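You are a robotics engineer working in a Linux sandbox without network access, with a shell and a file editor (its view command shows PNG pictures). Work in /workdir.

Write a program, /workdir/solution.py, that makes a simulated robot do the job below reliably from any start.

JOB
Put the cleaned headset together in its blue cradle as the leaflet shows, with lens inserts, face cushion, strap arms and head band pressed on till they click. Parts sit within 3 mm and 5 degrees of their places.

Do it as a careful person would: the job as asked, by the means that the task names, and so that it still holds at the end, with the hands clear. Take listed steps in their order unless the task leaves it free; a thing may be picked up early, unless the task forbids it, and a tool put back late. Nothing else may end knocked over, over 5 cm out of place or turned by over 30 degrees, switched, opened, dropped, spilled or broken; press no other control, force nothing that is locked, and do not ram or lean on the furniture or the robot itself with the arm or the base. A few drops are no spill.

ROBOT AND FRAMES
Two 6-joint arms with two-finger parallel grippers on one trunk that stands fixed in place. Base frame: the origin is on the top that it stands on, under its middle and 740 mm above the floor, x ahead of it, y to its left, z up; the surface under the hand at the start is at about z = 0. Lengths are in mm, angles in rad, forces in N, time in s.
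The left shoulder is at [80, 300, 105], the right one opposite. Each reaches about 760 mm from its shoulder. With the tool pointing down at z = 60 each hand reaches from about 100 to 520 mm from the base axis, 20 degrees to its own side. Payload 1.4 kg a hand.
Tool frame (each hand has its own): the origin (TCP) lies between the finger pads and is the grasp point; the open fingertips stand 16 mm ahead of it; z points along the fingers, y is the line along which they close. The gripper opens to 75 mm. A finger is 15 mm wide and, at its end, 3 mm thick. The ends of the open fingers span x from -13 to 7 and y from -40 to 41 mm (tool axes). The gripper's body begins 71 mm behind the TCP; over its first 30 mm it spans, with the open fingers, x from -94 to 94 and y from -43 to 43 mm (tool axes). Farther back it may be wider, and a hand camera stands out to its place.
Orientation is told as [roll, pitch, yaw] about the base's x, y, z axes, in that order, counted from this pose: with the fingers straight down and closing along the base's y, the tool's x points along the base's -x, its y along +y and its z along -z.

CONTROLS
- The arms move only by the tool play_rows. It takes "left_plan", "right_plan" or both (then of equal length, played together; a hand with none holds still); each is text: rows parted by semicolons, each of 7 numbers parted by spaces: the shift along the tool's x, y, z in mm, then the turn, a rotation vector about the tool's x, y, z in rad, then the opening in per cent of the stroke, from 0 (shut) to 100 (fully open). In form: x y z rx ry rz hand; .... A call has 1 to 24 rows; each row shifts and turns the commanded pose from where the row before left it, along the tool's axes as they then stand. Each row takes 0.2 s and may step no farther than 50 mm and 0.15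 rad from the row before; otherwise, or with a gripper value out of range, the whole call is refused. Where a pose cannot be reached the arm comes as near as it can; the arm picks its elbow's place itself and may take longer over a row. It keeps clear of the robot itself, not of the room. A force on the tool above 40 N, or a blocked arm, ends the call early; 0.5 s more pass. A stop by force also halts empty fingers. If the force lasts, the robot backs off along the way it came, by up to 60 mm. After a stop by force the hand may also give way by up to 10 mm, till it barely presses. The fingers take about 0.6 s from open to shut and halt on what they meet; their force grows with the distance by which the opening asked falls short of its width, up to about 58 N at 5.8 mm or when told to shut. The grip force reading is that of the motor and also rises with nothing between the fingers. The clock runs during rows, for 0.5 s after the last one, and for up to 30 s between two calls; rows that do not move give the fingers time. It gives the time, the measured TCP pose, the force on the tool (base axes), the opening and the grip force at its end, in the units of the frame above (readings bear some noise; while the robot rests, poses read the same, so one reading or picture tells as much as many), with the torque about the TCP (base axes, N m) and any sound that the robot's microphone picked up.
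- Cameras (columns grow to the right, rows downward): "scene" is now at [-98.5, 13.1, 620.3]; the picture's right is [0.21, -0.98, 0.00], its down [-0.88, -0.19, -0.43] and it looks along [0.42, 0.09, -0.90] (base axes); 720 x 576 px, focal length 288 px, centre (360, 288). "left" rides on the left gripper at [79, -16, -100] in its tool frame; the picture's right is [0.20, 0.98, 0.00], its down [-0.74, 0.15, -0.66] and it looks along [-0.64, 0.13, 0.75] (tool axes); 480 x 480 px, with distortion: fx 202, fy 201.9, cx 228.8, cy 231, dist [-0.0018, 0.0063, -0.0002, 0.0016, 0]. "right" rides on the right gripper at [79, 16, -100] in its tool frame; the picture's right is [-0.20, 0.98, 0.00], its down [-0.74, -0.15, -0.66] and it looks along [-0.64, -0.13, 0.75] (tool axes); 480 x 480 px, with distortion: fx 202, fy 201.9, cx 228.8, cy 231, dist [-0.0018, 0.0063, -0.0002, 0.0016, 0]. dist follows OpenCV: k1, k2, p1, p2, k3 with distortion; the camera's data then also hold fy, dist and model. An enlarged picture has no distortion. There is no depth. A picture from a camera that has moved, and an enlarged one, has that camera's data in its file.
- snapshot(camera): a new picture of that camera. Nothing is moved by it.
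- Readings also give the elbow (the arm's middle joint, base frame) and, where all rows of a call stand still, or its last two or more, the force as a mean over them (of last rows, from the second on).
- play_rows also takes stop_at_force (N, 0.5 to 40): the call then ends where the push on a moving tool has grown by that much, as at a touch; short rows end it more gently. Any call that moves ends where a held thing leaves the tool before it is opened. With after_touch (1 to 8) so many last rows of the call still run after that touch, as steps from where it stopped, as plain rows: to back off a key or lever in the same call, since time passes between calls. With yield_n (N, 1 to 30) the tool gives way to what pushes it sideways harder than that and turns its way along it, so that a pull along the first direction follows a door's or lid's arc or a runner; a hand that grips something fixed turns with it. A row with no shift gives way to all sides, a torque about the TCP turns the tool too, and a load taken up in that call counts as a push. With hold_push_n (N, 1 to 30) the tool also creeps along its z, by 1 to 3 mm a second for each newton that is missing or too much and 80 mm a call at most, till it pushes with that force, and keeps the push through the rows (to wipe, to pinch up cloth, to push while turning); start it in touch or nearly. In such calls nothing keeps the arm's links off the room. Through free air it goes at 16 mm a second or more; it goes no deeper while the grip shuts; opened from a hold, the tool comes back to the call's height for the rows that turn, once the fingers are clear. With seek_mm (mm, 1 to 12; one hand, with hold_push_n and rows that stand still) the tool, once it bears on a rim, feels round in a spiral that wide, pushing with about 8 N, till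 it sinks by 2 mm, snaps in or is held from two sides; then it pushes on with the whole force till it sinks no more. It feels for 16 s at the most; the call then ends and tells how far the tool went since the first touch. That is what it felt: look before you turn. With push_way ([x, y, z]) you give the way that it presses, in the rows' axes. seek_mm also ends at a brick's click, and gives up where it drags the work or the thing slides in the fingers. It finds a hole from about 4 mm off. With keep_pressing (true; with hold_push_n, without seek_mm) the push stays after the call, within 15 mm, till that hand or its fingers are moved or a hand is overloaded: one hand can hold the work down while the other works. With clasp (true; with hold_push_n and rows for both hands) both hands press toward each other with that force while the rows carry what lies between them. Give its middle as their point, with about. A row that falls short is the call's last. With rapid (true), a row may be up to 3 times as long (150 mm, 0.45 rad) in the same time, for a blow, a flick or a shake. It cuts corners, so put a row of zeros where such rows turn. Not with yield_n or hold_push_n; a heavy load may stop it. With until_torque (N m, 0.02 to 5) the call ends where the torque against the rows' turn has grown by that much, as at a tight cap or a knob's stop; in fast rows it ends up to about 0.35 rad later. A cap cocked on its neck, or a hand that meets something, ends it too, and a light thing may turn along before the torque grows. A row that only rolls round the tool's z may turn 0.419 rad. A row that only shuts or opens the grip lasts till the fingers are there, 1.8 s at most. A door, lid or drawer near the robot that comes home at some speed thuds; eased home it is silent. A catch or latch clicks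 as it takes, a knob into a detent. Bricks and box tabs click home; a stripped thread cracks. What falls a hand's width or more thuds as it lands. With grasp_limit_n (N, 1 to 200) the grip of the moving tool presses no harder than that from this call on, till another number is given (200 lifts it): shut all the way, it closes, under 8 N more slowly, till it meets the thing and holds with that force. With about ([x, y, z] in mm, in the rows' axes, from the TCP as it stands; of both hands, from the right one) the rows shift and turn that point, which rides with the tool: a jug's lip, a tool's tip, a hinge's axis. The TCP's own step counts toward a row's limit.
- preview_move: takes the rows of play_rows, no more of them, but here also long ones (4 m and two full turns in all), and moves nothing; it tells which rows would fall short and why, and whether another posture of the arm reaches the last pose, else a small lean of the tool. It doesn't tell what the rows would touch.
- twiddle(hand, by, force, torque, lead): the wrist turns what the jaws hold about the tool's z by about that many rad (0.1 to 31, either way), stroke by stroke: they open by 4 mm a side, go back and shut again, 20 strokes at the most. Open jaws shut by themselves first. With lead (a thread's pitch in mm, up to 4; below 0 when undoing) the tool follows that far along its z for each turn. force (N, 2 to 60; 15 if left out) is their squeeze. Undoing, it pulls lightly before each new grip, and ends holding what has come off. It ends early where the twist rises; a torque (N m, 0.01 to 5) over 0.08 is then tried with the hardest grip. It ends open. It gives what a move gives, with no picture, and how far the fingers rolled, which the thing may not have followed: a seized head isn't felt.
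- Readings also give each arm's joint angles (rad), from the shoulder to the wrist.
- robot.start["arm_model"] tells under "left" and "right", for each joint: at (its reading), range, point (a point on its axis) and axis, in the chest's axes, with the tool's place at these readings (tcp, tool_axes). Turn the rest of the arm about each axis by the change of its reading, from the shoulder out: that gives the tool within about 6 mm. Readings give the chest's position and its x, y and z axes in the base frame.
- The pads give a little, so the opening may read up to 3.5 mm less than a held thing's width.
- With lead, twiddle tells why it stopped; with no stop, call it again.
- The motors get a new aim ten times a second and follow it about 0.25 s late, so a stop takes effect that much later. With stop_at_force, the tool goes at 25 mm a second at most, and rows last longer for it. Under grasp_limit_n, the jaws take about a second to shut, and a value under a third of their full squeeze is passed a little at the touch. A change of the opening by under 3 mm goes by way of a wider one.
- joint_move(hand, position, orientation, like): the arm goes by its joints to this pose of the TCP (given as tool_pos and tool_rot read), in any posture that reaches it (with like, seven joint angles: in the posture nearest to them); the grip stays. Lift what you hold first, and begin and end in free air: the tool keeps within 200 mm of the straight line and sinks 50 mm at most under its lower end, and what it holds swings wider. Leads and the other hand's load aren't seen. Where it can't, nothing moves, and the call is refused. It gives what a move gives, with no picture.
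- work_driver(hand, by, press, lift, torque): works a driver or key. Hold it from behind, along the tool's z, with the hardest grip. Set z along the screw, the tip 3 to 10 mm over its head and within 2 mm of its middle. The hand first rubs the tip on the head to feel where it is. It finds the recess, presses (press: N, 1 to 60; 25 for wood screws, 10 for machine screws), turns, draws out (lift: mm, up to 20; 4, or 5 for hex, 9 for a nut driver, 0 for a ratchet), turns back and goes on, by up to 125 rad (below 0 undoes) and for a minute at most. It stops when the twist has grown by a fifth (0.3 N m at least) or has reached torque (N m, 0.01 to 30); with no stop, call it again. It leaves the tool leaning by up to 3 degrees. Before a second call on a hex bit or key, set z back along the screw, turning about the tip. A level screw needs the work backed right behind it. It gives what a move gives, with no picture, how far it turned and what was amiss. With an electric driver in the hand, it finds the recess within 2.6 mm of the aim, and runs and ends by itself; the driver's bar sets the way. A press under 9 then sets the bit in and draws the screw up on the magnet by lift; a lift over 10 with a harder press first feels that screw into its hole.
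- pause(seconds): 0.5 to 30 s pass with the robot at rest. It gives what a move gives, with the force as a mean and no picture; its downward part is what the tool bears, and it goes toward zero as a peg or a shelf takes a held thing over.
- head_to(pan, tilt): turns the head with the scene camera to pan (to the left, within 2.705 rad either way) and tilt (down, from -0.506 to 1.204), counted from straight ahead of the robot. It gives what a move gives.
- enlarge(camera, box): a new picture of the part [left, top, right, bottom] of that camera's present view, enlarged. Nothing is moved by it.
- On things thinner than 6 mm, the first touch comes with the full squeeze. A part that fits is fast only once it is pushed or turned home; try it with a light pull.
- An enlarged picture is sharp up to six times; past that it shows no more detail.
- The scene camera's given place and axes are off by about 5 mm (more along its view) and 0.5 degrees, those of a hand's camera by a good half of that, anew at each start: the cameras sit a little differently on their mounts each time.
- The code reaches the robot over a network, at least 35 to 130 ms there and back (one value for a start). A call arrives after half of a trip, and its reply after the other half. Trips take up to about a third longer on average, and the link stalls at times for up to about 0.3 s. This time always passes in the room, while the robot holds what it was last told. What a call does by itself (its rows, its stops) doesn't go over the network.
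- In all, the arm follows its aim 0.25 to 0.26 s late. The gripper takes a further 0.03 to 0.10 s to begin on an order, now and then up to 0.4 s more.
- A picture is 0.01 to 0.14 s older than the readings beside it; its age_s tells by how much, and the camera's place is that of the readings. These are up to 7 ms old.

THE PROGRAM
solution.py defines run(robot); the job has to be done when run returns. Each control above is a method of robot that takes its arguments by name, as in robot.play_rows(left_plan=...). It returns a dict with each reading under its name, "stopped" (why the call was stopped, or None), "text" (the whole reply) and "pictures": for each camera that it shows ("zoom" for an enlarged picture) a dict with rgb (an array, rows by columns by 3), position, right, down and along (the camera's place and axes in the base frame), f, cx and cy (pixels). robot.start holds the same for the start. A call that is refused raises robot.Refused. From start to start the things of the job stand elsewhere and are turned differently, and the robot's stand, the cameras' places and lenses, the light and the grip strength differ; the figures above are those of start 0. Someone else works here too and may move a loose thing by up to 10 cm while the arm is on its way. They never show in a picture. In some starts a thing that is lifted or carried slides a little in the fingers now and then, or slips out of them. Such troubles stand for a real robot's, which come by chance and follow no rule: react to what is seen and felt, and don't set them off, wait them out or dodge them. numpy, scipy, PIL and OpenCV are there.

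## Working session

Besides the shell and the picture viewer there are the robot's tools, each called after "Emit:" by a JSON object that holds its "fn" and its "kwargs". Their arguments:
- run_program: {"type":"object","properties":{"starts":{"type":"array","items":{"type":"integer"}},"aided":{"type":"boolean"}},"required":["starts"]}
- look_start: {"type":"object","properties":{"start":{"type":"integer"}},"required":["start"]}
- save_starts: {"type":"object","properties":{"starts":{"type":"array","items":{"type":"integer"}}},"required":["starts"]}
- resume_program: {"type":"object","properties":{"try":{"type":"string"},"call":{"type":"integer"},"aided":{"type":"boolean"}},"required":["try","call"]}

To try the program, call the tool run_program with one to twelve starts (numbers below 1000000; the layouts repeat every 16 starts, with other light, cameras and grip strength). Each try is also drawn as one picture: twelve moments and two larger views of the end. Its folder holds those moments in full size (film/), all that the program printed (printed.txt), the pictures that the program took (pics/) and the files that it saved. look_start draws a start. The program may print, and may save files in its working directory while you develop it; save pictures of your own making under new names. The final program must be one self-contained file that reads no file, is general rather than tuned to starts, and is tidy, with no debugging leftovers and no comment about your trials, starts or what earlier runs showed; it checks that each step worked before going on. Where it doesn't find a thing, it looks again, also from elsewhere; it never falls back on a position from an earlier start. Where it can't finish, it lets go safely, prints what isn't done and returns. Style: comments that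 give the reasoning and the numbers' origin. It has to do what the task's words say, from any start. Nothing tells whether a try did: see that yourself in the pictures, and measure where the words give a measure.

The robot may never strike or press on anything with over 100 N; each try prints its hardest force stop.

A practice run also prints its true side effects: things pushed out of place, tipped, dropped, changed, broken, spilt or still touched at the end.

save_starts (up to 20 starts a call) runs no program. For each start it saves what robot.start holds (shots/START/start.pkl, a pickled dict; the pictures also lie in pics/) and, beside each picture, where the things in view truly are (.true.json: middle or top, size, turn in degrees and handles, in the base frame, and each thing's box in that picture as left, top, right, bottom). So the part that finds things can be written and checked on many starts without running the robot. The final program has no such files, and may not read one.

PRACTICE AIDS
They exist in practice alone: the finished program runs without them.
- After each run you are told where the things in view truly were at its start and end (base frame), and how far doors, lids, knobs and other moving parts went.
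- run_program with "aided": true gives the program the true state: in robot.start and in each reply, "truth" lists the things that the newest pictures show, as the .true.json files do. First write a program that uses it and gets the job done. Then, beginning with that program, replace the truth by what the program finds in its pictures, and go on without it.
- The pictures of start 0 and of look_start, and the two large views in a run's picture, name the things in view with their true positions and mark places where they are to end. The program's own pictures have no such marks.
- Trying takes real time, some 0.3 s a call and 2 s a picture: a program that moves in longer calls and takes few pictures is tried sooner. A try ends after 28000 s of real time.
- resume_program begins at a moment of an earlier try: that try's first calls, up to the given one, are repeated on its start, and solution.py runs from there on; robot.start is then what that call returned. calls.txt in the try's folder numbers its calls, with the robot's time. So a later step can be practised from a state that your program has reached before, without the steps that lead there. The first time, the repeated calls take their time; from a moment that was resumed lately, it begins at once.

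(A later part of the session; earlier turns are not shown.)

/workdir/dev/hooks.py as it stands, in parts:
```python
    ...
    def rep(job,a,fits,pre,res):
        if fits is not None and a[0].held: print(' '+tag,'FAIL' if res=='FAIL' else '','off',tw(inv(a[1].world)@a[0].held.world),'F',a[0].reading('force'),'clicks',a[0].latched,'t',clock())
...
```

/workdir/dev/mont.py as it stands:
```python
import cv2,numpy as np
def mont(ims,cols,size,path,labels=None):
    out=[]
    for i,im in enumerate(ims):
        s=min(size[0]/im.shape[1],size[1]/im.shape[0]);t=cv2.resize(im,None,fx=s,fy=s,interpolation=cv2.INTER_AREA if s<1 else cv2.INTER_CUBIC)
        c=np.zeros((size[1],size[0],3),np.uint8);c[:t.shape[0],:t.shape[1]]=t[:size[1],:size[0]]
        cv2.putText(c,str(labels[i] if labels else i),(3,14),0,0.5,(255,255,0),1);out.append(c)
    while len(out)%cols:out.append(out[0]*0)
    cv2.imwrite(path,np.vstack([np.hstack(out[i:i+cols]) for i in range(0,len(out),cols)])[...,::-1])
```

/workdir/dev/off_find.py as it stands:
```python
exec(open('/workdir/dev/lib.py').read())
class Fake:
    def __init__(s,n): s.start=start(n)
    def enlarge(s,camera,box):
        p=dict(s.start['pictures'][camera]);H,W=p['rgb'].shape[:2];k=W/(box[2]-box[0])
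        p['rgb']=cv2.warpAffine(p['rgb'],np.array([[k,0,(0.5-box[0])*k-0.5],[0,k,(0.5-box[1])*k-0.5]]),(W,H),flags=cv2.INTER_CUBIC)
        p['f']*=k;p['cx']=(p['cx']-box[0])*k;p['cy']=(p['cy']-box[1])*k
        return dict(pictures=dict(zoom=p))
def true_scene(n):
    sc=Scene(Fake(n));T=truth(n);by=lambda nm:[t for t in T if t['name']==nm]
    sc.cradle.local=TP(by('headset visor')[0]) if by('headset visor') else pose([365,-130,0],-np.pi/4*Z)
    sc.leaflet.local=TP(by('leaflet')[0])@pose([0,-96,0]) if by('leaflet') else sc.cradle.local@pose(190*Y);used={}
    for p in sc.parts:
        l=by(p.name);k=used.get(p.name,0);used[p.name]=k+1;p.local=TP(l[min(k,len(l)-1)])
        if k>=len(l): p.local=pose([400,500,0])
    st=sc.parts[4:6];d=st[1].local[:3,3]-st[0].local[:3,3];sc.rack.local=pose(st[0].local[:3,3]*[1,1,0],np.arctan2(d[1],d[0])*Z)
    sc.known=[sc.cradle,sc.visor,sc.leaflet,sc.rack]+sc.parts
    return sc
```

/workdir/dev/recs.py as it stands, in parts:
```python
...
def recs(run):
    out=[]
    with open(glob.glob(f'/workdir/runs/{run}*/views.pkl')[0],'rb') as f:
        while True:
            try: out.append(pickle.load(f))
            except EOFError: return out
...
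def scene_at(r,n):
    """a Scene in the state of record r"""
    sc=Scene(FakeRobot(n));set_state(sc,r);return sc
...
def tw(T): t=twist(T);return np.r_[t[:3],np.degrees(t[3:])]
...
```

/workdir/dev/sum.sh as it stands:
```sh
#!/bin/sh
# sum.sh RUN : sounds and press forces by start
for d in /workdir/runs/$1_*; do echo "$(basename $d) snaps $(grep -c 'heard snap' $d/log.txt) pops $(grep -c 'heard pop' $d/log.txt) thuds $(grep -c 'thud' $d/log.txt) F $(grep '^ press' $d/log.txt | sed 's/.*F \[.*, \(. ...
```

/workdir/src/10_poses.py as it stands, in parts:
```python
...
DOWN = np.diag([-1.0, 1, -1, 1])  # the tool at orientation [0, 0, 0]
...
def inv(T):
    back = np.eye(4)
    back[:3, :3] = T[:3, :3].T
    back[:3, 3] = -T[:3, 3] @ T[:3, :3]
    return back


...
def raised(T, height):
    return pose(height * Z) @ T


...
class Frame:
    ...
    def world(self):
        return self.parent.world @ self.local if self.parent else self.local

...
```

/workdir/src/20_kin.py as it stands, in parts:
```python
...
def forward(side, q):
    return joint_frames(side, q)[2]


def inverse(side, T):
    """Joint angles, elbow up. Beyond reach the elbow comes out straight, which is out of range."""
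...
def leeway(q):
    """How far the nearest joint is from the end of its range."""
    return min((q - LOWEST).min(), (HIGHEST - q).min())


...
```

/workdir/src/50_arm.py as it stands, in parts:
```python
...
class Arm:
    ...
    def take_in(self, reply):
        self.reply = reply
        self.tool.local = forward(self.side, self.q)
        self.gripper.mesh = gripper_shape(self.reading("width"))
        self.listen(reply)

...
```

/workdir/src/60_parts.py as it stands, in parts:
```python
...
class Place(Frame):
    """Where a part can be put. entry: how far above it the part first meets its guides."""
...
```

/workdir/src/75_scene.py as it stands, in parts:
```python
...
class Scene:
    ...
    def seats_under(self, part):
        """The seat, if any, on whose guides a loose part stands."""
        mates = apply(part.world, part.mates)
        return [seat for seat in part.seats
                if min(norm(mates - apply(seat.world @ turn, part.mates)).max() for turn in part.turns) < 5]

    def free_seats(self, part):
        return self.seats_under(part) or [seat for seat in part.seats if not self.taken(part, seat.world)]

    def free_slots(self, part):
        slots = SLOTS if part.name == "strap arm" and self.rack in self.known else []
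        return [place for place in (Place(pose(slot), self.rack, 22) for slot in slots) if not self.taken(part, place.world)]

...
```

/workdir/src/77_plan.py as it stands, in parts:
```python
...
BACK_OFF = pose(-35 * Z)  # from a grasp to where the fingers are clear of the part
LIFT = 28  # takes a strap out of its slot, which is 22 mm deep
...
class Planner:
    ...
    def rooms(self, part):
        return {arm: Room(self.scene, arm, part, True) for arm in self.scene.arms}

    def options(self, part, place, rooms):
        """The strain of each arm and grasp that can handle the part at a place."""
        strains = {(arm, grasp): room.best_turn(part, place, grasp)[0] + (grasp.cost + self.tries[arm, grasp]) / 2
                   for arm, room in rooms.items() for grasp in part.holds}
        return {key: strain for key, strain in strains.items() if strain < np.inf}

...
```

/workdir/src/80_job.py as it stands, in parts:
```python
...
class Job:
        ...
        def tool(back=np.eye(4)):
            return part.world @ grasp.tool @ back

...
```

Emit:
{"fn": "run_program", "kwargs": {"starts": [50,51,52,53,54,55,56,57,62,63,64,65]}}

```text
start 50: the program ran to its end; ended at 534 s after 318 calls; force stops 0; side effects: none; picture: runs/027_start50/film.png
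truly, at the start (base frame, mm): spacer frame middle [416.0, 542.0, 5.0], turned 115.0 degrees; lens insert middle [227.0, 297.0, 7.0], turned 149.0 degrees; strap arm middle [288.0, -64.0, 68.0], turned -93.0 degrees; lens insert middle [386.0, 397.0, 7.0], turned 97.0 degrees; strap arm middle [285.0, -120.0, 68.0], turned -93.0 degrees; face cushion middle [392.0, -130.0, 16.0], turned -90.0 degrees; head band middle [93.0, 147.0, 46.0], turned 34.0 degrees; headset visor middle [310.0, 150.0, 39.0], turned -90.0 degrees; leaflet middle [566.0, 171.0, 133.0], turned -91.0 degrees; slotted block middle [287.0, -92.0, 15.0], turned -93.0 degrees
truly, at the end (base frame, mm): spacer frame middle [310.0, 150.0, 58.0], turned -90.0 degrees; lens insert middle [314.0, 182.0, 60.0], turned 59.0 degrees; strap arm middle [310.0, 241.0, 83.0], turned -90.0 degrees; lens insert middle [314.0, 118.0, 60.0], turned -20.0 degrees; strap arm middle [310.0, 58.0, 83.0], turned -90.0 degrees; face cushion middle [310.0, 150.0, 79.0], turned -90.0 degrees; head band middle [310.0, 150.0, 167.0], turned 90.0 degrees; headset visor middle [310.0, 150.0, 39.0], turned -90.0 degrees; slotted block middle [287.0, -93.0, 15.0], turned -93.0 degrees; leaflet middle [566.0, 171.0, 133.0], turned -91.0 degrees
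The headset is together. | t 534.1 real 632

start 51: the program ran to its end; ended at 444 s after 273 calls; force stops 0; side effects: none; picture: runs/027_start51/film.png
truly, at the start (base frame, mm): spacer frame middle [401.0, 264.0, 5.0], turned -5.0 degrees; lens insert middle [138.0, 7.0, 7.0], turned -5.0 degrees; strap arm middle [184.0, -175.0, 68.0], turned -76.0 degrees; lens insert middle [241.0, 143.0, 7.0], turned -136.0 degrees; strap arm middle [198.0, -229.0, 68.0], turned -76.0 degrees; face cushion middle [453.0, -195.0, 16.0], turned -81.0 degrees; head band middle [262.0, -351.0, 46.0], turned -162.0 degrees; slotted block middle [191.0, -202.0, 15.0], turned -76.0 degrees; headset visor middle [310.0, -50.0, 39.0], turned -90.0 degrees; leaflet middle [619.0, -50.0, 133.0], turned -90.0 degrees
truly, at the end (base frame, mm): spacer frame middle [310.0, -50.0, 58.0], turned -90.0 degrees; lens insert middle [314.0, -82.0, 60.0], turned -50.0 degrees; strap arm middle [310.0, 41.0, 83.0], turned -90.0 degrees; lens insert middle [314.0, -18.0, 60.0], turned 139.0 degrees; strap arm middle [310.0, -141.0, 83.0], turned -90.0 degrees; face cushion middle [310.0, -50.0, 79.0], turned -90.0 degrees; head band middle [310.0, -50.0, 167.0], turned -90.0 degrees; slotted block middle [191.0, -202.0, 15.0], turned -75.0 degrees; headset visor middle [310.0, -50.0, 39.0], turned -90.0 degrees
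The headset is together. | t 444.1 real 543

start 52: the program ran to its end; ended at 521 s after 318 calls; force stops 0; side effects: none; picture: runs/027_start52/film.png
truly, at the start (base frame, mm): spacer frame middle [418.0, 375.0, 5.0], turned -84.0 degrees; lens insert middle [438.0, 115.0, 7.0], turned 38.0 degrees; strap arm middle [243.0, -67.0, 68.0], turned -116.0 degrees; lens insert middle [242.0, 304.0, 7.0], turned -98.0 degrees; strap arm middle [218.0, -117.0, 68.0], turned -116.0 degrees; face cushion middle [405.0, -128.0, 16.0], turned -75.0 degrees; head band middle [396.0, -264.0, 46.0], turned -6.0 degrees; headset visor middle [310.0, 100.0, 39.0], turned -90.0 degrees; leaflet middle [607.0, 111.0, 133.0], turned -89.0 degrees; slotted block middle [231.0, -92.0, 15.0], turned -116.0 degrees
truly, at the end (base frame, mm): spacer frame middle [309.0, 100.0, 58.0], turned -90.0 degrees; lens insert middle [313.0, 68.0, 60.0], turned -170.0 degrees; strap arm middle [310.0, 191.0, 83.0], turned -90.0 degrees; lens insert middle [314.0, 132.0, 60.0], turned -126.0 degrees; strap arm middle [309.0, 9.0, 83.0], turned -90.0 degrees; face cushion middle [310.0, 100.0, 79.0], turned -90.0 degrees; head band middle [310.0, 100.0, 167.0], turned 90.0 degrees; headset visor middle [310.0, 100.0, 39.0], turned -90.0 degrees; slotted block middle [232.0, -94.0, 15.0], turned -116.0 degrees; leaflet middle [607.0, 111.0, 133.0], turned -89.0 degrees
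the spacer frame is not seen where it should be
The headset is together. | t 521.4 real 629

start 53: the program ran to its end; ended at 512 s after 319 calls; force stops 0; side effects: none; picture: runs/027_start53/film.png
truly, at the start (base frame, mm): spacer frame middle [180.0, 483.0, 5.0], turned 4.0 degrees; lens insert middle [321.0, 507.0, 7.0], turned 125.0 degrees; strap arm middle [225.0, 42.0, 68.0], turned -54.0 degrees; lens insert middle [400.0, 566.0, 7.0], turned 72.0 degrees; strap arm middle [258.0, -3.0, 68.0], turned -54.0 degrees; face cushion middle [253.0, -205.0, 16.0], turned 30.0 degrees; head band middle [427.0, 8.0, 46.0], turned 73.0 degrees; slotted block middle [242.0, 20.0, 15.0], turned -54.0 degrees; headset visor middle [310.0, 250.0, 39.0], turned -90.0 degrees
truly, at the end (base frame, mm): spacer frame middle [310.0, 250.0, 58.0], turned -90.0 degrees; lens insert middle [314.0, 218.0, 60.0], turned -20.0 degrees; strap arm middle [310.0, 159.0, 83.0], turned -89.0 degrees; lens insert middle [314.0, 282.0, 60.0], turned 49.0 degrees; strap arm middle [259.0, -3.0, 68.0], turned -55.0 degrees; face cushion middle [310.0, 250.0, 79.0], turned -90.0 degrees; head band middle [427.0, 8.0, 46.0], turned 73.0 degrees; headset visor middle [310.0, 250.0, 39.0], turned -90.0 degrees; slotted block middle [242.0, 20.0, 15.0], turned -55.0 degrees; leaflet middle [612.0, 320.0, 133.0], turned -90.0 degrees
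the strap arm cannot be brought to its place
the strap arm cannot be brought to its place
the strap arm cannot be brought to its place
the strap arm cannot be brought to its place
the strap arm cannot be brought to its place
the strap arm cannot be brought to its place
the strap arm cannot be brought to its place
the strap arm cannot be brought to its place
the strap arm cannot be brought to its place
the strap arm will not go on, and the later parts must wait for it
Not fitted: strap arm, head band | t 482.1 real 666

start 54: the program ran to its end; ended at 485 s after 310 calls; force stops 0; side effects: none; picture: runs/027_start54/film.png
truly, at the start (base frame, mm): spacer frame middle [353.0, 350.0, 5.0], turned -121.0 degrees; lens insert middle [167.0, 162.0, 7.0], turned 108.0 degrees; strap arm middle [204.0, -42.0, 68.0], turned -103.0 degrees; lens insert middle [185.0, 249.0, 7.0], turned 33.0 degrees; strap arm middle [191.0, -97.0, 68.0], turned -103.0 degrees; face cushion middle [442.0, -71.0, 16.0], turned -75.0 degrees; head band middle [366.0, -213.0, 46.0], turned -8.0 degrees; headset visor middle [310.0, 100.0, 39.0], turned -90.0 degrees; leaflet middle [619.0, 100.0, 133.0], turned -90.0 degrees; slotted block middle [198.0, -69.0, 15.0], turned -103.0 degrees
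truly, at the end (base frame, mm): spacer frame middle [310.0, 99.0, 58.0], turned -90.0 degrees; lens insert middle [314.0, 68.0, 60.0], turned 140.0 degrees; strap arm middle [309.0, 191.0, 83.0], turned -90.0 degrees; lens insert middle [314.0, 132.0, 60.0], turned -45.0 degrees; strap arm middle [310.0, 8.0, 83.0], turned -90.0 degrees; face cushion middle [310.0, 100.0, 79.0], turned -90.0 degrees; head band middle [310.0, 100.0, 167.0], turned 91.0 degrees; headset visor middle [310.0, 100.0, 39.0], turned -90.0 degrees; slotted block middle [199.0, -74.0, 15.0], turned -102.0 degrees; leaflet middle [619.0, 100.0, 133.0], turned -90.0 degrees
The headset is together. | t 484.5 real 625

start 55: the program ran to its end; ended at 567 s after 330 calls; force stops 0; side effects: none; picture: runs/027_start55/film.png
truly, at the start (base frame, mm): spacer frame middle [225.0, 148.0, 5.0], turned 32.0 degrees; lens insert middle [514.0, -219.0, 7.0], turned -65.0 degrees; strap arm middle [489.0, -299.0, 68.0], turned -42.0 degrees; lens insert middle [222.0, -292.0, 7.0], turned 136.0 degrees; strap arm middle [531.0, -336.0, 68.0], turned -42.0 degrees; face cushion middle [486.0, -528.0, 16.0], turned 145.0 degrees; head band middle [328.0, -382.0, 46.0], turned 3.0 degrees; leaflet middle [543.0, 49.0, 133.0], turned -45.0 degrees
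truly, at the end (base frame, mm): spacer frame middle [326.0, -170.0, 58.0], turned -45.0 degrees; lens insert middle [306.0, -144.0, 60.0], turned -75.0 degrees; strap arm middle [390.0, -235.0, 83.0], turned -46.0 degrees; lens insert middle [351.0, -190.0, 60.0], turned 125.0 degrees; strap arm middle [261.0, -105.0, 83.0], turned -45.0 degrees; face cushion middle [325.0, -170.0, 79.0], turned -45.0 degrees; head band middle [325.0, -170.0, 167.0], turned 135.0 degrees; headset visor middle [325.0, -170.0, 39.0], turned -45.0 degrees; slotted block middle [512.0, -319.0, 15.0], turned -41.0 degrees; leaflet middle [543.0, 49.0, 133.0], turned -45.0 degrees
The headset is together. | t 566.6 real 681

start 56: the program ran to its end; ended at 468 s after 284 calls; force stops 0; side effects: none; picture: runs/027_start56/film.png
truly, at the start (base frame, mm): spacer frame middle [306.0, 321.0, 5.0], turned 156.0 degrees; lens insert middle [403.0, 473.0, 7.0], turned -132.0 degrees; strap arm middle [187.0, 43.0, 68.0], turned -96.0 degrees; lens insert middle [200.0, 163.0, 7.0], turned -116.0 degrees; strap arm middle [181.0, -13.0, 68.0], turned -96.0 degrees; face cushion middle [406.0, -221.0, 16.0], turned 137.0 degrees; head band middle [241.0, -363.0, 46.0], turned 169.0 degrees; headset visor middle [310.0, 100.0, 39.0], turned -90.0 degrees; leaflet middle [602.0, 98.0, 133.0], turned -91.0 degrees; slotted block middle [184.0, 15.0, 15.0], turned -96.0 degrees
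truly, at the end (base frame, mm): spacer frame middle [309.0, 100.0, 58.0], turned -90.0 degrees; lens insert middle [313.0, 132.0, 60.0], turned 17.0 degrees; strap arm middle [310.0, 9.0, 83.0], turned -90.0 degrees; lens insert middle [313.0, 68.0, 60.0], turned 100.0 degrees; strap arm middle [309.0, 191.0, 83.0], turned -90.0 degrees; face cushion middle [309.0, 100.0, 79.0], turned -90.0 degrees; head band middle [309.0, 100.0, 167.0], turned -90.0 degrees; headset visor middle [309.0, 100.0, 39.0], turned -90.0 degrees; slotted block middle [184.0, 13.0, 15.0], turned -96.0 degrees
The headset is together. | t 467.6 real 579

start 57: the program ran to its end; ended at 581 s after 344 calls; force stops 0; side effects: none; picture: runs/027_start57/film.png
truly, at the start (base frame, mm): spacer frame middle [290.0, 551.0, 5.0], turned -135.0 degrees; lens insert middle [163.0, 150.0, 7.0], turned 31.0 degrees; strap arm middle [263.0, 91.0, 68.0], turned -94.0 degrees; strap arm middle [259.0, 36.0, 68.0], turned -94.0 degrees; face cushion middle [409.0, -99.0, 16.0], turned -26.0 degrees; head band middle [197.0, -158.0, 46.0], turned 65.0 degrees; slotted block middle [261.0, 63.0, 15.0], turned -94.0 degrees; headset visor middle [310.0, 250.0, 39.0], turned -90.0 degrees
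truly, at the end (base frame, mm): spacer frame middle [310.0, 250.0, 58.0], turned -90.0 degrees; lens insert middle [314.0, 218.0, 60.0], turned -45.0 degrees; strap arm middle [310.0, 159.0, 83.0], turned -90.0 degrees; lens insert middle [314.0, 282.0, 60.0], turned -135.0 degrees; strap arm middle [310.0, 341.0, 83.0], turned -90.0 degrees; face cushion middle [310.0, 250.0, 79.0], turned -90.0 degrees; head band middle [310.0, 250.0, 167.0], turned 90.0 degrees; headset visor middle [310.0, 250.0, 39.0], turned -90.0 degrees; slotted block middle [261.0, 63.0, 15.0], turned -93.0 degrees; leaflet middle [596.0, 275.0, 133.0], turned -87.0 degrees
The headset is together. | t 581.3 real 658

start 62: the program ran to its end; ended at 515 s after 322 calls; force stops 0; side effects: none; picture: runs/027_start62/film.png
truly, at the start (base frame, mm): spacer frame middle [223.0, 343.0, 5.0], turned -126.0 degrees; lens insert middle [110.0, 123.0, 7.0], turned -60.0 degrees; strap arm middle [162.0, -127.0, 68.0], turned -79.0 degrees; lens insert middle [421.0, 222.0, 7.0], turned -96.0 degrees; strap arm middle [172.0, -182.0, 68.0], turned -79.0 degrees; face cushion middle [321.0, -192.0, 16.0], turned -90.0 degrees; head band middle [425.0, -379.0, 46.0], turned 48.0 degrees; headset visor middle [310.0, 50.0, 39.0], turned -90.0 degrees; slotted block middle [167.0, -154.0, 15.0], turned -79.0 degrees; leaflet middle [613.0, -12.0, 133.0], turned -91.0 degrees
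truly, at the end (base frame, mm): spacer frame middle [310.0, 50.0, 58.0], turned -90.0 degrees; lens insert middle [314.0, 18.0, 60.0], turned 70.0 degrees; strap arm middle [311.0, -41.0, 83.0], turned -90.0 degrees; lens insert middle [314.0, 82.0, 60.0], turned 90.0 degrees; strap arm middle [310.0, 141.0, 83.0], turned -89.0 degrees; face cushion middle [310.0, 50.0, 79.0], turned -90.0 degrees; head band middle [310.0, 50.0, 167.0], turned 90.0 degrees; slotted block middle [167.0, -154.0, 15.0], turned -79.0 degrees; headset visor middle [310.0, 50.0, 39.0], turned -90.0 degrees
The headset is together. | t 515.0 real 640

start 63: the program ran to its end; ended at 495 s after 311 calls; force stops 0; side effects: none; picture: runs/027_start63/film.png
truly, at the start (base frame, mm): spacer frame middle [419.0, 344.0, 5.0], turned -43.0 degrees; lens insert middle [135.0, 111.0, 7.0], turned -122.0 degrees; strap arm middle [244.0, -156.0, 68.0], turned -93.0 degrees; lens insert middle [255.0, 258.0, 7.0], turned 90.0 degrees; strap arm middle [242.0, -212.0, 68.0], turned -93.0 degrees; face cushion middle [415.0, -129.0, 16.0], turned -171.0 degrees; head band middle [298.0, -386.0, 46.0], turned 1.0 degrees; slotted block middle [243.0, -184.0, 15.0], turned -93.0 degrees; headset visor middle [310.0, 50.0, 39.0], turned -90.0 degrees; leaflet middle [621.0, 31.0, 133.0], turned -90.0 degrees
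truly, at the end (base frame, mm): spacer frame middle [311.0, 50.0, 58.0], turned -90.0 degrees; lens insert middle [314.0, 18.0, 60.0], turned -69.0 degrees; strap arm middle [310.0, 141.0, 83.0], turned -89.0 degrees; lens insert middle [314.0, 82.0, 60.0], turned 81.0 degrees; strap arm middle [311.0, -41.0, 83.0], turned -89.0 degrees; face cushion middle [310.0, 50.0, 79.0], turned -90.0 degrees; head band middle [310.0, 50.0, 167.0], turned 91.0 degrees; slotted block middle [243.0, -184.0, 15.0], turned -93.0 degrees; headset visor middle [310.0, 50.0, 39.0], turned -90.0 degrees
The headset is together. | t 495.2 real 591

start 64: the program ran to its end; ended at 572 s after 324 calls; force stops 0; side effects: none; picture: runs/027_start64/film.png
truly, at the start (base frame, mm): spacer frame middle [132.0, 483.0, 5.0], turned -82.0 degrees; lens insert middle [431.0, 120.0, 7.0], turned 28.0 degrees; strap arm middle [171.0, 19.0, 68.0], turned -74.0 degrees; lens insert middle [443.0, 390.0, 7.0], turned -99.0 degrees; strap arm middle [186.0, -35.0, 68.0], turned -74.0 degrees; face cushion middle [417.0, -82.0, 16.0], turned -87.0 degrees; head band middle [452.0, -280.0, 46.0], turned 147.0 degrees; headset visor middle [310.0, 150.0, 39.0], turned -90.0 degrees; leaflet middle [596.0, 79.0, 133.0], turned -84.0 degrees; slotted block middle [179.0, -8.0, 15.0], turned -74.0 degrees
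truly, at the end (base frame, mm): spacer frame middle [310.0, 150.0, 58.0], turned -90.0 degrees; lens insert middle [314.0, 182.0, 60.0], turned 159.0 degrees; strap arm middle [309.0, 241.0, 83.0], turned -90.0 degrees; lens insert middle [314.0, 118.0, 60.0], turned 91.0 degrees; strap arm middle [310.0, 59.0, 83.0], turned -90.0 degrees; face cushion middle [310.0, 150.0, 79.0], turned -90.0 degrees; head band middle [310.0, 150.0, 167.0], turned -90.0 degrees; headset visor middle [310.0, 150.0, 39.0], turned -90.0 degrees; slotted block middle [179.0, -8.0, 15.0], turned -73.0 degrees
The headset is together. | t 571.6 real 634

start 65: the program ran to its end; ended at 604 s after 379 calls; force stops 0; side effects: none; picture: runs/027_start65/film.png
truly, at the start (base frame, mm): spacer frame middle [411.0, 316.0, 5.0], turned 29.0 degrees; lens insert middle [162.0, 84.0, 7.0], turned -31.0 degrees; strap arm middle [229.0, -105.0, 68.0], turned -96.0 degrees; lens insert middle [453.0, 78.0, 7.0], turned -104.0 degrees; strap arm middle [223.0, -161.0, 68.0], turned -96.0 degrees; face cushion middle [363.0, -153.0, 16.0], turned 176.0 degrees; head band middle [365.0, -351.0, 46.0], turned -16.0 degrees; slotted block middle [226.0, -133.0, 15.0], turned -96.0 degrees; headset visor middle [310.0, 50.0, 39.0], turned -90.0 degrees; leaflet middle [619.0, 50.0, 133.0], turned -90.0 degrees
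truly, at the end (base frame, mm): spacer frame middle [310.0, 50.0, 58.0], turned -90.0 degrees; lens insert middle [314.0, 82.0, 60.0], turned 90.0 degrees; strap arm middle [310.0, 142.0, 83.0], turned -90.0 degrees; lens insert middle [313.0, 18.0, 60.0], turned -31.0 degrees; strap arm middle [309.0, -41.0, 83.0], turned -90.0 degrees; face cushion middle [310.0, 50.0, 79.0], turned -90.0 degrees; head band middle [310.0, 50.0, 167.0], turned -90.0 degrees; slotted block middle [227.0, -133.0, 15.0], turned -95.0 degrees; headset visor middle [310.0, 50.0, 39.0], turned -90.0 degrees
the face cushion is not seen where it should be
the strap arm sticks too high on its guides to be let go
the head band cannot be made out in the fingers
the head band cannot be put there as it lies in the fingers
the head band cannot be put there as it lies in the fingers
the head band cannot be put there as it lies in the fingers
The headset is together. | t 604.5 real 698
```

```bash
cd /workdir && dev/sum.sh 027 && grep -n "^==" runs/027_start53/log.txt | cut -c1-150 && tail -n 25 runs/027_start53/log.txt | cut -c1-150
```

```text
027_start50 snaps 6 pops 0 thuds 0 F 3.2 4.2 3.6 5.8 7.7 6.8 5.6  stops 0
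027_start51 snaps 6 pops 0 thuds 0 F 3.3 2.4 3.2 6.5 8.8 7.4 7.5  stops 0
027_start52 snaps 6 pops 0 thuds 0 F 1.6 1.8 5.9 5.5 5.8 7.8 5.8  stops 0
027_start53 snaps 4 pops 0 thuds 0 F 5.3 9.0 7.8 6.4 7.1  stops 1
027_start54 snaps 6 pops 0 thuds 0 F 4.2 2.7 6.0 6.5 6.3 6.4 7.6  stops 0
027_start55 snaps 6 pops 0 thuds 0 F 6.5 3.2 6.7 2.8 8.3 8.1 6.1  stops 0
027_start56 snaps 6 pops 0 thuds 0 F 6.5 6.3 5.9 6.7 6.0 6.8 4.7  stops 0
027_start57 snaps 6 pops 0 thuds 0 F 7.4 3.2 1.9 5.6 7.8 7.6 6.5  stops 0
027_start62 snaps 6 pops 0 thuds 0 F 4.7 2.4 2.1 5.0 5.0 5.8 9.1  stops 1
027_start63 snaps 6 pops 0 thuds 0 F 5.0 3.0 4.0 5.1 6.2 5.3 6.1  stops 0
027_start64 snaps 6 pops 0 thuds 0 F 2.9 1.6 4.0 2.4 8.8 6.1 6.9  stops 0
027_start65 snaps 6 pops 0 thuds 0 F 2.9 6.4 5.5 5.3 9.5 3.8 4.6 7.0  stops 0
45:== lens insert [ 404.5  567.1 -155. ] left w 46 lean 0 seat [317.5 282.   53.  -90.1] t 121.9 real 142
69:== lens insert [325.3 507.5  -0.3] left w 46 lean 0 seat [317.2 217.9  53.1 -90.2] t 179.2 real 210
97:== spacer frame [183.1 485.5   4.8] left w 7.7 lean 0 seat [313.3 249.9  52.9 -90.2] t 229.4 real 276
130:== face cushion [ 254.6 -204.7   30.1] right w 12.6 lean 0 STOP [ 250. -165.    0.    0.] t 309.9 real 395
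141:== face cushion [ 250.2 -165.3   -0.1] left w 12.6 lean 15 seat [313.3 250.   63.  -90.1] t 351.1 real 435
164:== strap arm [223.8  42.2 -55.1] right w 22 lean 43 seat [312.9 158.3  22.9 -90.2] t 414.8 real 523
  confirm [114] head strap arm True [99] [258.   -2.5   7.6 -55.9] from guess 2
the strap arm cannot be brought to its place
  confirm [115] head head band True [93] [ 429.5    8.    -0.3 -107.5] from guess 0
  confirm [116] head strap arm True [99] [256.3  -2.4   7.7 -56.1] from guess 2
the strap arm cannot be brought to its place
  confirm [117] head head band True [92] [ 429.5    8.    -0.3 -107.5] from guess 0
  confirm [118] head strap arm True [97] [255.8  -2.3   7.7 -56.1] from guess 1
the strap arm cannot be brought to its place
  confirm [119] head head band True [93] [ 429.5    8.    -0.3 -107.5] from guess 0
  confirm [120] head strap arm True [99] [255.6  -2.3   7.8 -56.2] from guess 0
the strap arm cannot be brought to its place
  confirm [121] head head band True [93] [ 429.5    8.    -0.4 -107.5] from guess 0
  confirm [122] head strap arm True [99] [255.6  -2.3   7.9 -56.2] from guess 0
the strap arm cannot be brought to its place
  confirm [123] head head band True [93] [ 429.5    8.    -0.4 -107.5] from guess 0
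  confirm [124] head strap arm True [97] [255.5  -2.3   7.9 -56.2] from guess 0
the strap arm cannot be brought to its place
  confirm [125] head head band True [94] [ 429.5    8.    -0.4 -107.5] from guess 0
  confirm [126] head strap arm True [97] [255.5  -2.3   8.  -56.2] from guess 0
the strap arm cannot be brought to its place
  confirm [127] head head band True [95] [ 429.6    8.    -0.4 -107.5] from guess 0
  confirm [128] head strap arm True [98] [255.5  -2.3   8.1 -56.2] from guess 0
the strap arm cannot be brought to its place
the strap arm will not go on, and the later parts must wait for it
Not fitted: strap arm, head band
```

```bash
cd /workdir && awk '/^== strap/{p=1} p' runs/027_start65/log.txt | grep -v "^zoom\|confirm" | sed 's/  */ /g; s/\[ /[/g' | cut -c1-170 | tail -n 95; cat dev/plan2.py | head -40; cat dev/lib.py | head -30
```

```text
 sight [82] 1 cra85 vis86 blo74 arm89 arm81 fra92 cus87 | [1.1 -1.7 -0.7 0.1 0. 0.1] 
 sight [83] 1 cra85 vis83 blo84 arm97 arm93 fra96 cus83 | [-0.4 1.3 -0.3 -0.1 0. 0.1] 
 trim left [0.6 0.3 0.9] leeway 0.46
 held 5.0 off plan [1.2 -0. -0. 0. 0.7 -0. ]
 feel [84] 2 arm90 | [0. 0. 0. 0. 0. 0.] [0.2 -0.2 0.1 0.2 0.2 0.4]
 sight [85, 86] 4 cus0/97 arm73/98 cra96 vis72 ins86 ins91 fra98 | [0.4 2.2 1. -1.3 0.5 1.6] [0. -0.1 -0. -0. -0. 0. ]
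 sight [87, 88] 3 vis0/73 ins100/88 cus93/97 arm83/92 cra94 ins90 fra98 | [0.6 0.4 -0.3 0. 0.3 -0.3] [-0.1 -0.1 0.1 -0.1 0. 0. ]
 sight [89] 3 arm87 cra100 vis92 fra85 ins100 ins83 cus84 | [1.3 0.4 -1.5 -0.2 0.1 -0.3] [0. 0. 0. -0. 0. 0.]
 sight [90, 91] 2 cra100/96 vis92/70 fra88/98 ins98/90 ins84/80 cus82/96 arm89/85 | [-0. -0.3 0.1 -0.1 -0. 0. ] [-0.1 -0.1 0.2 -0.1 0. 0. ]
 miss 0.7 33.0 F [-0.2, -0.4, 1.4]
 lowered to [-0.5 -0.2 0.8] clicks False
 lowered to [-0.9 -0.3 0.5] clicks False
 sight [92, 93] 4 cra100/95 vis85/71 fra94/99 ins97/89 ins92/81 cus79/97 arm81/0 | [0.3 -0. -1.2 0. -0.1 0.2] [-0. 0.1 0. -0. 0. -0. ]
 miss 1.8 1.1 F [-1.2, -2.3, 6.2]
 fit_on off [-0.2 -1.8 1.2 0. 0.2 -0.3] F [-1.2, -2.3, 6.2] clicks False t 351.4
 >> 353.9 heard snap
 press off [-0.4 -2.1 -0.3 -0.1 0.3 -0.4] F [-1.2, -1.7, 9.5] clicks True t 353.9
 miss 2.1 -0.3 F [-1.2, -1.7, 9.5]
 miss 2.1 -0.3 F [-1.2, -1.7, 9.5]
== strap arm [215.1 -160. -96.1] right w 6 lean 27 seat [304.5 -40.4 23. -89.8] t 366.6 real 456
 sight [96] 1 cra95 ban100 blo93 arm95 | [-2.4 -0. 0.9 -0. 0.9 -0.2] 
 sight [97] 1 ban0 blo92 arm97 | [0. -0.1 -0.1 -0.2 -0.4 0.1] 
 sight [98] 1 ban95 blo90 arm94 | [0.1 0.7 0.1 -0. -0.1 -0.2] 
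 held 5.1 off plan [0.4 0. -0.6 -0. 0.2 -0. ]
 feel [99] 2 arm96 | [0. 0. 0. 0. 0. 0.] [-0.8 0.2 0.4 0.1 -0.5 0.5]
 sight [100] 3 arm89 cra97 vis98 arm90 fra92 ins92 ins94 cus96 | [4.1 1.4 -1.8 0.3 -0.2 -0.1] [1.6 0.2 0.9 0. -0. -0. ]
 sight [101] 2 arm91 cra97 vis82 arm87 fra97 ins94 ins95 cus95 | [0.1 1.3 -1. -0.2 0.3 -0.2] [0. 0. 0. -0. 0. -0.]
 sight [102] 2 arm93 cra100 vis80 arm0 fra91 ins95 ins94 cus97 | [-0.8 0.2 0.5 -0.2 -0.1 0. ] [0. -0. 0. 0. 0. -0.]
 sight [103, 104] 2 cra100/96 vis78/66 arm0/89 fra88/95 ins94/95 ins92/89 cus96/97 arm91/0 | [-0.1 -0.2 0.1 -0.1 -0. -0. ] [0.1 -0. 0. 0. -0. -0. ]
 miss 0.5 33.8 F [-1.7, -1.6, -0.5]
 lowered to [-0.1 -0.4 5.3] clicks False
 lowered to [-1.5 -0.2 32.3] clicks False
 sight [105, 106] 2 cra100/97 vis78/68 arm0/88 fra89/97 ins92/94 ins95/85 cus96/97 arm94/0 | [-0.8 -1.2 0.9 0.2 -0.1 0.2] [0. 0. 0. 0. -0. -0.]
 miss 0.5 31.9 F [4.1, 4.0, 8.3]
 fit_on off [0.3 0.4 31.9 0.3 0.5 0. ] F [4.1, 4.0, 8.3] clicks False t 404.9
 sight [107, 108] 2 cra100/97 vis79/65 arm0/85 fra96/97 ins94/95 ins94/85 cus95/97 arm94/0 | [-0.7 -0.4 -0.2 0.1 -0.2 0.2] [0. 0. 0. -0. -0. -0.]
 press off [0.1 1.8 31.7 0.8 0.7 -0.5] F [-0.3, -1.0, 3.8] clicks False t 416.0
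 miss 1.7 31.7 F [-0.3, -1.0, 3.8]
the strap arm sticks too high on its guides to be let go
 feel [109] 2 arm96 | [0. 0. 0. 0. 0. 0.] [-0.3 -0.1 0.8 0. -1.8 -0.3]
 sight [110] 2 arm91 cra97 vis94 arm85 fra0 ins87 ins96 cus96 | [1.2 1.3 -0.8 -0.1 0. -0.2] [-0. 0. 0. -0. -0. 0.]
 sight [111] 2 arm97 cra95 vis90 arm84 fra97 ins94 ins92 cus97 | [-1.5 0.2 -0.2 0. 0. 0.2] [-0. 0. -0. -0. -0. 0.]
 sight [112] 2 arm100 cra100 vis80 arm0 fra95 ins95 ins95 cus97 | [-1. -1.4 1. -0.1 -0.1 0.2] [-0. -0. -0. 0. 0. -0.]
 sight [113, 114] 2 cra100/95 vis80/70 arm0/89 fra91/98 ins94/96 ins94/88 cus96/97 arm96/0 | [-0.8 -0.9 0.2 0.2 0. 0.1] [-0. -0. 0. -0. 0. -0.]
 miss 1.7 33.2 F [-1.1, -0.5, 0.5]
 sight [115, 116] 2 cra100/95 vis79/67 arm0/88 fra94/99 ins94/96 ins94/88 cus97/96 arm95/0 | [0.1 0.3 0.2 -0. 0.1 0. ] [-0. 0. 0. -0. 0. -0.]
 miss 0.3 32.9 F [1.2, 1.3, 2.1]
 lowered to [0.7 -0.3 2.2] clicks False
 >> 443.6 heard snap
 lowered to [0.2 0.5 3.3] clicks True
 fit_on off [-0. -0.5 3.2 -0.3 -0.2 -0.1] F [4.8, 5.1, 4.6] clicks True t 443.6
 press off [-0. -0.5 3.2 -0.3 -0.2 -0.1] F [4.8, 5.1, 4.6] clicks True t 443.6
 miss 0.5 3.2 F [4.8, 5.1, 4.6]
 miss 0.5 3.2 F [4.8, 5.1, 4.6]
== head band [360.5 -350. -16.1] right w 33.5 lean 36 seat [303.9 51. 121.6 -89.7] t 456.9 real 570
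 sight [118] 1 ban98 | [1.7 -0.6 0.2 -0.1 0.3 0.1] 
 sight [119] 1 ban99 | [-0.5 0.1 -0.3 -0. -0. 0. ] 
 sight [120] 1 ban95 | [-0.1 0.6 -0.2 0. 0.1 -0. ] 
 held 33.3 off plan [0.6 0. -0.1 0. 0.2 0. ]
 feel [121] 2 ban98 | [0. 0. 0. 0. 0. 0.] [0.1 0.3 -0.4 -0.1 -0.2 0.1]
 sight [122] FAIL 3 ban17 | [0. 0. 0. 0. 0. 0.] [0. 0. -0. 0. 0. 0.]
 fit_on FAIL off [-23.4 0.5 59.1 -3.8 -0.9 -0.9] F [-5.2, -10.0, -9.7] clicks False t 483.0
the head band cannot be made out in the fingers
 feel [123] 3 ban97 | [0. 0. 0. 0. 0. 0.] [11.9 0.1 17.7 -0.2 -10.8 0.3]
the head band cannot be put there as it lies in the fingers
 feel [124] 1 ban98 | [0. 0. 0. 0. 0. 0.] [-0. -0. -0. -0. 0. -0.]
the head band cannot be put there as it lies in the fingers
 feel [125] 1 ban98 | [0. 0. 0. 0. 0. 0.] [-0. -0. -0. -0. 0. -0.]
the head band cannot be put there as it lies in the fingers
 feel [126] 1 ban98 | [0. 0. 0. 0. 0. 0.] [-0. 0. -0. -0. 0. -0.]
 lowered to [0.3 1.8 0.4] clicks False
== head band [248.5 -106.7 0. ] left w 33.5 lean 44 seat [303.9 51. 121.6 -89.7] t 523.9 real 629
 sight [128] 1 cra70 vis80 ban97 blo52 arm85 arm0 fra85 ins81 cus82 | [-0.9 0.5 0.5 -0.6 -0.4 0.2] 
 sight [129] 1 cra55 vis79 ban95 blo48 arm78 fra97 ins67 cus83 | [0.6 -0.7 -0.6 0.3 0.3 -0.3] 
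 sight [130] 1 cra59 vis70 ban96 blo38 arm0 arm0 fra98 ins75 cus83 | [-1.3 1.1 -0.4 0.1 0.1 -0. ] 
 held 33.3 off plan [-0.4 0. 0.4 0. 0.3 0. ]
 feel [131] 2 ban96 | [0. 0. 0. 0. 0. 0.] [-0.3 -0. -1. 0.7 -0.4 0.1]
 sight [132, 133] 3 cra0/96 vis0/70 blo62 arm0/91 ins0/83 cus91/97 ban91/92 ins80 fra100 arm91 | [-6.2 -0.5 -3.1 -1.6 0.1 1.3] [-0. 0.1 0.2 0. 0.1 -0. ]
 sight [134, 135] 2 cra0/96 vis0/71 blo64 arm0/94 ins96/84 cus96/96 ban97/94 ins80 fra96 arm95 | [1.9 1.3 -0.3 0. -0.4 -0.4] [0. 0. 0. -0. -0. -0.]
 trim left [0.2 0.6 -1.4 -0.1 0.6 -0.5] leeway 0.36
 sight [136, 137] 2 cra0/96 vis0/72 blo63 arm0/94 ins96/84 cus95/96 ban98/97 ins77 fra95 arm96 | [0.9 0.7 -0.2 0. 0. 0. ] [-0. -0. 0. -0. 0. 0.]
 miss 1.8 23.5 F [0.6, -1.0, 1.4]
 trim left [-0.1 0.4 -1.7 -0.7 0.4 0. ] leeway 0.36
 sight [138, 139] 2 cra0/97 vis0/72 blo62 arm0/92 ins0/84 cus98/96 ban96/95 ins78 fra95 arm95 | [0.3 0. 0.2 -0. -0. -0. ] [-0.1 -0. 0.1 -0. 0. 0. ]
 miss 0.7 24.1 F [-3.0, 0.7, -2.7]
 lowered to [0.2 0.1 0.7] clicks False
 lowered to [-0.2 0.1 1.4] clicks False
 sight [140, 141] 2 cra0/97 vis96/71 blo64 arm0/91 ins0/81 cus98/96 ban98/93 ins78 fra96 arm98 | [0.4 0.7 -0.6 0.1 0. -0.1] [0. 0. -0.1 -0. -0. -0. ]
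 miss 0.4 2.2 F [7.8, -1.5, 5.1]
 fit_on off [-0.4 -0. 1.5 -0.4 -0.4 0.1] F [7.8, -1.5, 5.1] clicks False t 590.0
 >> 592.8 heard snap
 press off [-0.9 0.5 -0.5 -0. -0. 0.1] F [6.0, -1.5, 7.0] clicks True t 592.8
 miss 1.1 -0.4 F [6.0, -1.5, 7.0]
 miss 1.1 -0.4 F [6.0, -1.5, 7.0]
The headset is together.
exec(open('/workdir/dev/off_find.py').read())
for n in map(int,sys.argv[1:]):
    sc=true_scene(n);pl=Planner(sc);out=[];t0=time.time()
    v=sc.view(None);sc.bare|=laid_flat(v,colours(v)['wood'],0)>0.5
    for _ in range(12):
        todo=[p for p in sc.parts if p.seat is None]
        if not todo:break
        try: part,arm,g,place=pl.plan([p for p in todo if p.name==todo[0].name])
        except Setback as e: out.append('FAIL '+todo[0].name);todo[0].seat=sc.free_seats(todo[0])[0];todo[0].local=todo[0].seat.world;continue
        r=Room(sc,arm,part,True);c=r.best_turn(part,Place(part.world,None,20),g)[0];d=r.best_turn(part,place,g)[0]
        out.append(f"{part.name.split()[0][:4]} {arm.side[0]} w{g.width:.0f} l{np.degrees(np.arccos(-g.tool[2,2])):.0f} {c:.1f}+{d:.1f}"+('*' if g.cost>2.9 else '')+('' if place in part.seats else f' STOP{twist(place.world)[[0,1,2]].round()}'))
        part.local=place.world
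        if place in part.seats: part.seat=place;part.ride(sc.visor)
    print(n,' | '.join(out),f'{time.time()-t0:.0f}s',flush=True)
import glob,pickle,json,sys,time
for _f in sorted(glob.glob('/workdir/src/*.py')): exec(compile(open(_f).read(),_f,'exec'))
sys.path.insert(0,'/workdir/dev')
from mont import mont
np.set_printoptions(precision=2,suppress=True,linewidth=200)
def start(n): return pickle.load(open(f'/workdir/shots/{n}/start.pkl','rb'))
def truth(n):
    out={}
    for f in glob.glob(f'/workdir/shots/{n}/pics/*.true.json'):
        for t in json.load(open(f))['things']: out[t['name'],tuple(t['centre'])]=t
    return list(out.values())
def TP(t): return pose([*t['centre'][:2],t['foot_top_z'][0] if t['name']=='strap arm' else 0],np.radians(t['yaw'])*Z)
def overlay(view,things,k=1.5):
    im=cv2.resize((255*(view.rgb/255.)**0.7).astype(np.uint8),None,fx=k,fy=k,interpolation=cv2.INTER_CUBIC)
    for th in things:
        p,n=view.outline(th)
        if not len(p): continue
        px=view.pixels(apply(th.world,p));off,_=view.edges_across(px,n,3)
        for u,r in zip(px,np.abs(off).min(1)):
            cv2.circle(im,tuple(int(v*16) for v in u*k-0.5),14,(0,255,0) if r<1.2 else (255,0,0),-1,cv2.LINE_AA,4)
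    return im
```

```bash
cd /workdir && cat > /tmp/p53.py <<'EOF'
exec(open('/workdir/dev/recs.py').read())
R=recs('027_start53');r=R[-1]
sc=scene_at(r,5)
for a in sc.arms:
    d=r['arms'][a.side];T=forward(a.side,d['motors']);rep=dict(a.reply)
    rep[a.side+'_tool_pos']=T[:3,3];rep[a.side+'_tool_rot']=Rotation.from_matrix((T@inv(DOWN))[:3,:3]).as_euler('xyz');rep[a.side+'_width']=d['width'];a.take_in(rep)
    print(a.side,'bias',a.bias*1000)
for p in sc.parts:
    if p.parent is sc.visor: p.seat=sc.seats_under(p)[0]
part=[p for p in sc.parts if p.name=='strap arm' and not p.seat][0]
pl=Planner(sc);rooms=pl.rooms(part)
def nm(k): return f"{k[0].side[0]} w{k[1].width} z{k[1].tool[2,3]:.0f} l{np.degrees(np.arccos(-k[1].tool[2,2])):.0f}"
takes=pl.options(part,Place(part.world,None,LIFT-8),rooms)
print('takes',[(nm(k),round(v,1)) for k,v in takes.items()])
for seat in sc.free_seats(part):
    puts=pl.options(part,seat,rooms);print('puts',tw(seat.world),[(nm(k),round(v,1)) for k,v in puts.items()])
print(sc.free_slots(part))
for arm in sc.arms:
  for g in part.holds[:16]:
    print(nm((arm,g)),[ '%.2f'%min(leeway(inverse(arm.side,T)-arm.bias) for T in (t,t@BACK_OFF,raised(t,28))) for t in [part.world@turn@g.tool for turn in part.turns]], end=' | ')
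  print()
EOF
python3 /tmp/p53.py; python3 dev/plan2.py 5 9
```

```text
left bias [22.81  1.67  2.88 -8.52 50.28 -8.07]
right bias [  8.8  -14.14  13.12 -18.73  22.77  21.32]
takes [('l w22 z119 l10', np.float64(2.4)), ('l w22 z118 l20', 0.8), ('l w22 z118 l28', 1.0), ('l w22 z117 l36', 1.1), ('l w22 z117 l44', 1.2), ('l w22 z116 l52', 1.4), ('l w22 z115 l60', 1.5), ('l w22 z117 l45', np.float64(2.2)), ('l w22 z115 l60', np.float64(2.5)), ('l w22 z76 l45', np.float64(3.2)), ('l w22 z74 l60', np.float64(3.5)), ('r w6 z119 l10', np.float64(1.9)), ('r w6 z118 l20', 0.3), ('r w6 z118 l28', 0.5), ('r w6 z117 l36', 0.6), ('r w6 z117 l44', 0.7), ('r w6 z116 l52', 0.9), ('r w6 z115 l60', 1.0), ('r w22 z118 l20', np.float64(3.0)), ('r w22 z118 l28', np.float64(2.7)), ('r w22 z117 l36', np.float64(2.4)), ('r w22 z117 l44', np.float64(2.4)), ('r w22 z116 l52', np.float64(2.7)), ('r w22 z115 l60', np.float64(3.4)), ('r w6 z113 l70', 2.7), ('r w6 z110 l90', np.float64(5.1)), ('r w22 z117 l45', np.float64(3.0)), ('r w22 z115 l60', np.float64(3.7)), ('r w22 z117 l45', np.float64(3.6)), ('r w22 z115 l60', np.float64(4.7)), ('r w6 z73 l70', 3.7), ('r w22 z76 l45', np.float64(3.2)), ('r w22 z74 l60', np.float64(3.5)), ('r w22 z76 l45', np.float64(3.2)), ('r w22 z74 l60', np.float64(3.7))]
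puts [313.6  341.42  23.19   0.11  -0.03 -90.22] [('l w6 z119 l10', np.float64(1.4)), ('l w6 z118 l20', 0.3), ('l w6 z118 l28', 0.5), ('l w6 z117 l36', 0.6), ('l w6 z117 l44', 0.7), ('l w6 z116 l52', np.float64(4.0))]
[<__main__.Place object at 0x7f6053544050>, <__main__.Place object at 0x7f6053544150>]
l w6 z119 l0 ['-0.07', '-0.07'] | l w6 z119 l10 ['-0.07', '-0.08'] | l w6 z118 l20 ['-0.10', '-0.12'] | l w6 z118 l28 ['-0.14', '-0.16'] | l w6 z117 l36 ['-0.19', '-0.22'] | l w6 z117 l44 ['-0.26', '-0.30'] | l w6 z116 l52 ['-0.35', '-0.41'] | l w6 z115 l60 ['-0.46', '-0.54'] | l w22 z119 l0 ['-0.19', '-1.07'] | l w22 z119 l10 ['0.11', '-1.06'] | l w22 z118 l20 ['0.36', '-1.06'] | l w22 z118 l28 ['0.56', '-1.06'] | l w22 z117 l36 ['0.75', '-1.05'] | l w22 z117 l44 ['0.94', '-1.07'] | l w22 z116 l52 ['0.80', '-1.15'] | l w22 z115 l60 ['0.63', '-1.23'] | 
r w6 z119 l0 ['-0.15', '-0.70'] | r w6 z119 l10 ['0.11', '-0.75'] | r w6 z118 l20 ['0.34', '-0.81'] | r w6 z118 l28 ['0.51', '-0.89'] | r w6 z117 l36 ['0.68', '-0.99'] | r w6 z117 l44 ['0.85', '-1.07'] | r w6 z116 l52 ['0.85', '-1.16'] | r w6 z115 l60 ['0.70', '-1.24'] | r w22 z119 l0 ['-0.03', '-0.09'] | r w22 z119 l10 ['-0.13', '-0.00'] | r w22 z118 l20 ['-0.26', '0.07'] | r w22 z118 l28 ['-0.37', '0.11'] | r w22 z117 l36 ['-0.51', '0.14'] | r w22 z117 l44 ['-0.68', '0.15'] | r w22 z116 l52 ['-0.95', '0.14'] | r w22 z115 l60 ['-1.05', '0.09'] | 
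5 lens l w46 l0 0.1+0.1 | lens l w46 l0 0.1+0.0 | spac l w8 l0 0.1+0.1 | face r w13 l0 0.2+0.2 STOP[ 195. -110.    0.] | face l w13 l0 0.2+0.0 | stra r w22 l44 0.0+0.0 | FAIL strap arm | head l w62 l36 0.0+0.0* 22s
9 lens l w46 l0 0.1+0.1 | lens l w46 l0 0.1+0.0 | spac l w8 l0 0.1+0.1 | face l w13 l30 0.3+0.1 | stra l w6 l20 0.0+0.0 | stra l w6 l20 0.0+0.0 | head l w62 l36 0.0+0.0* 16s
```

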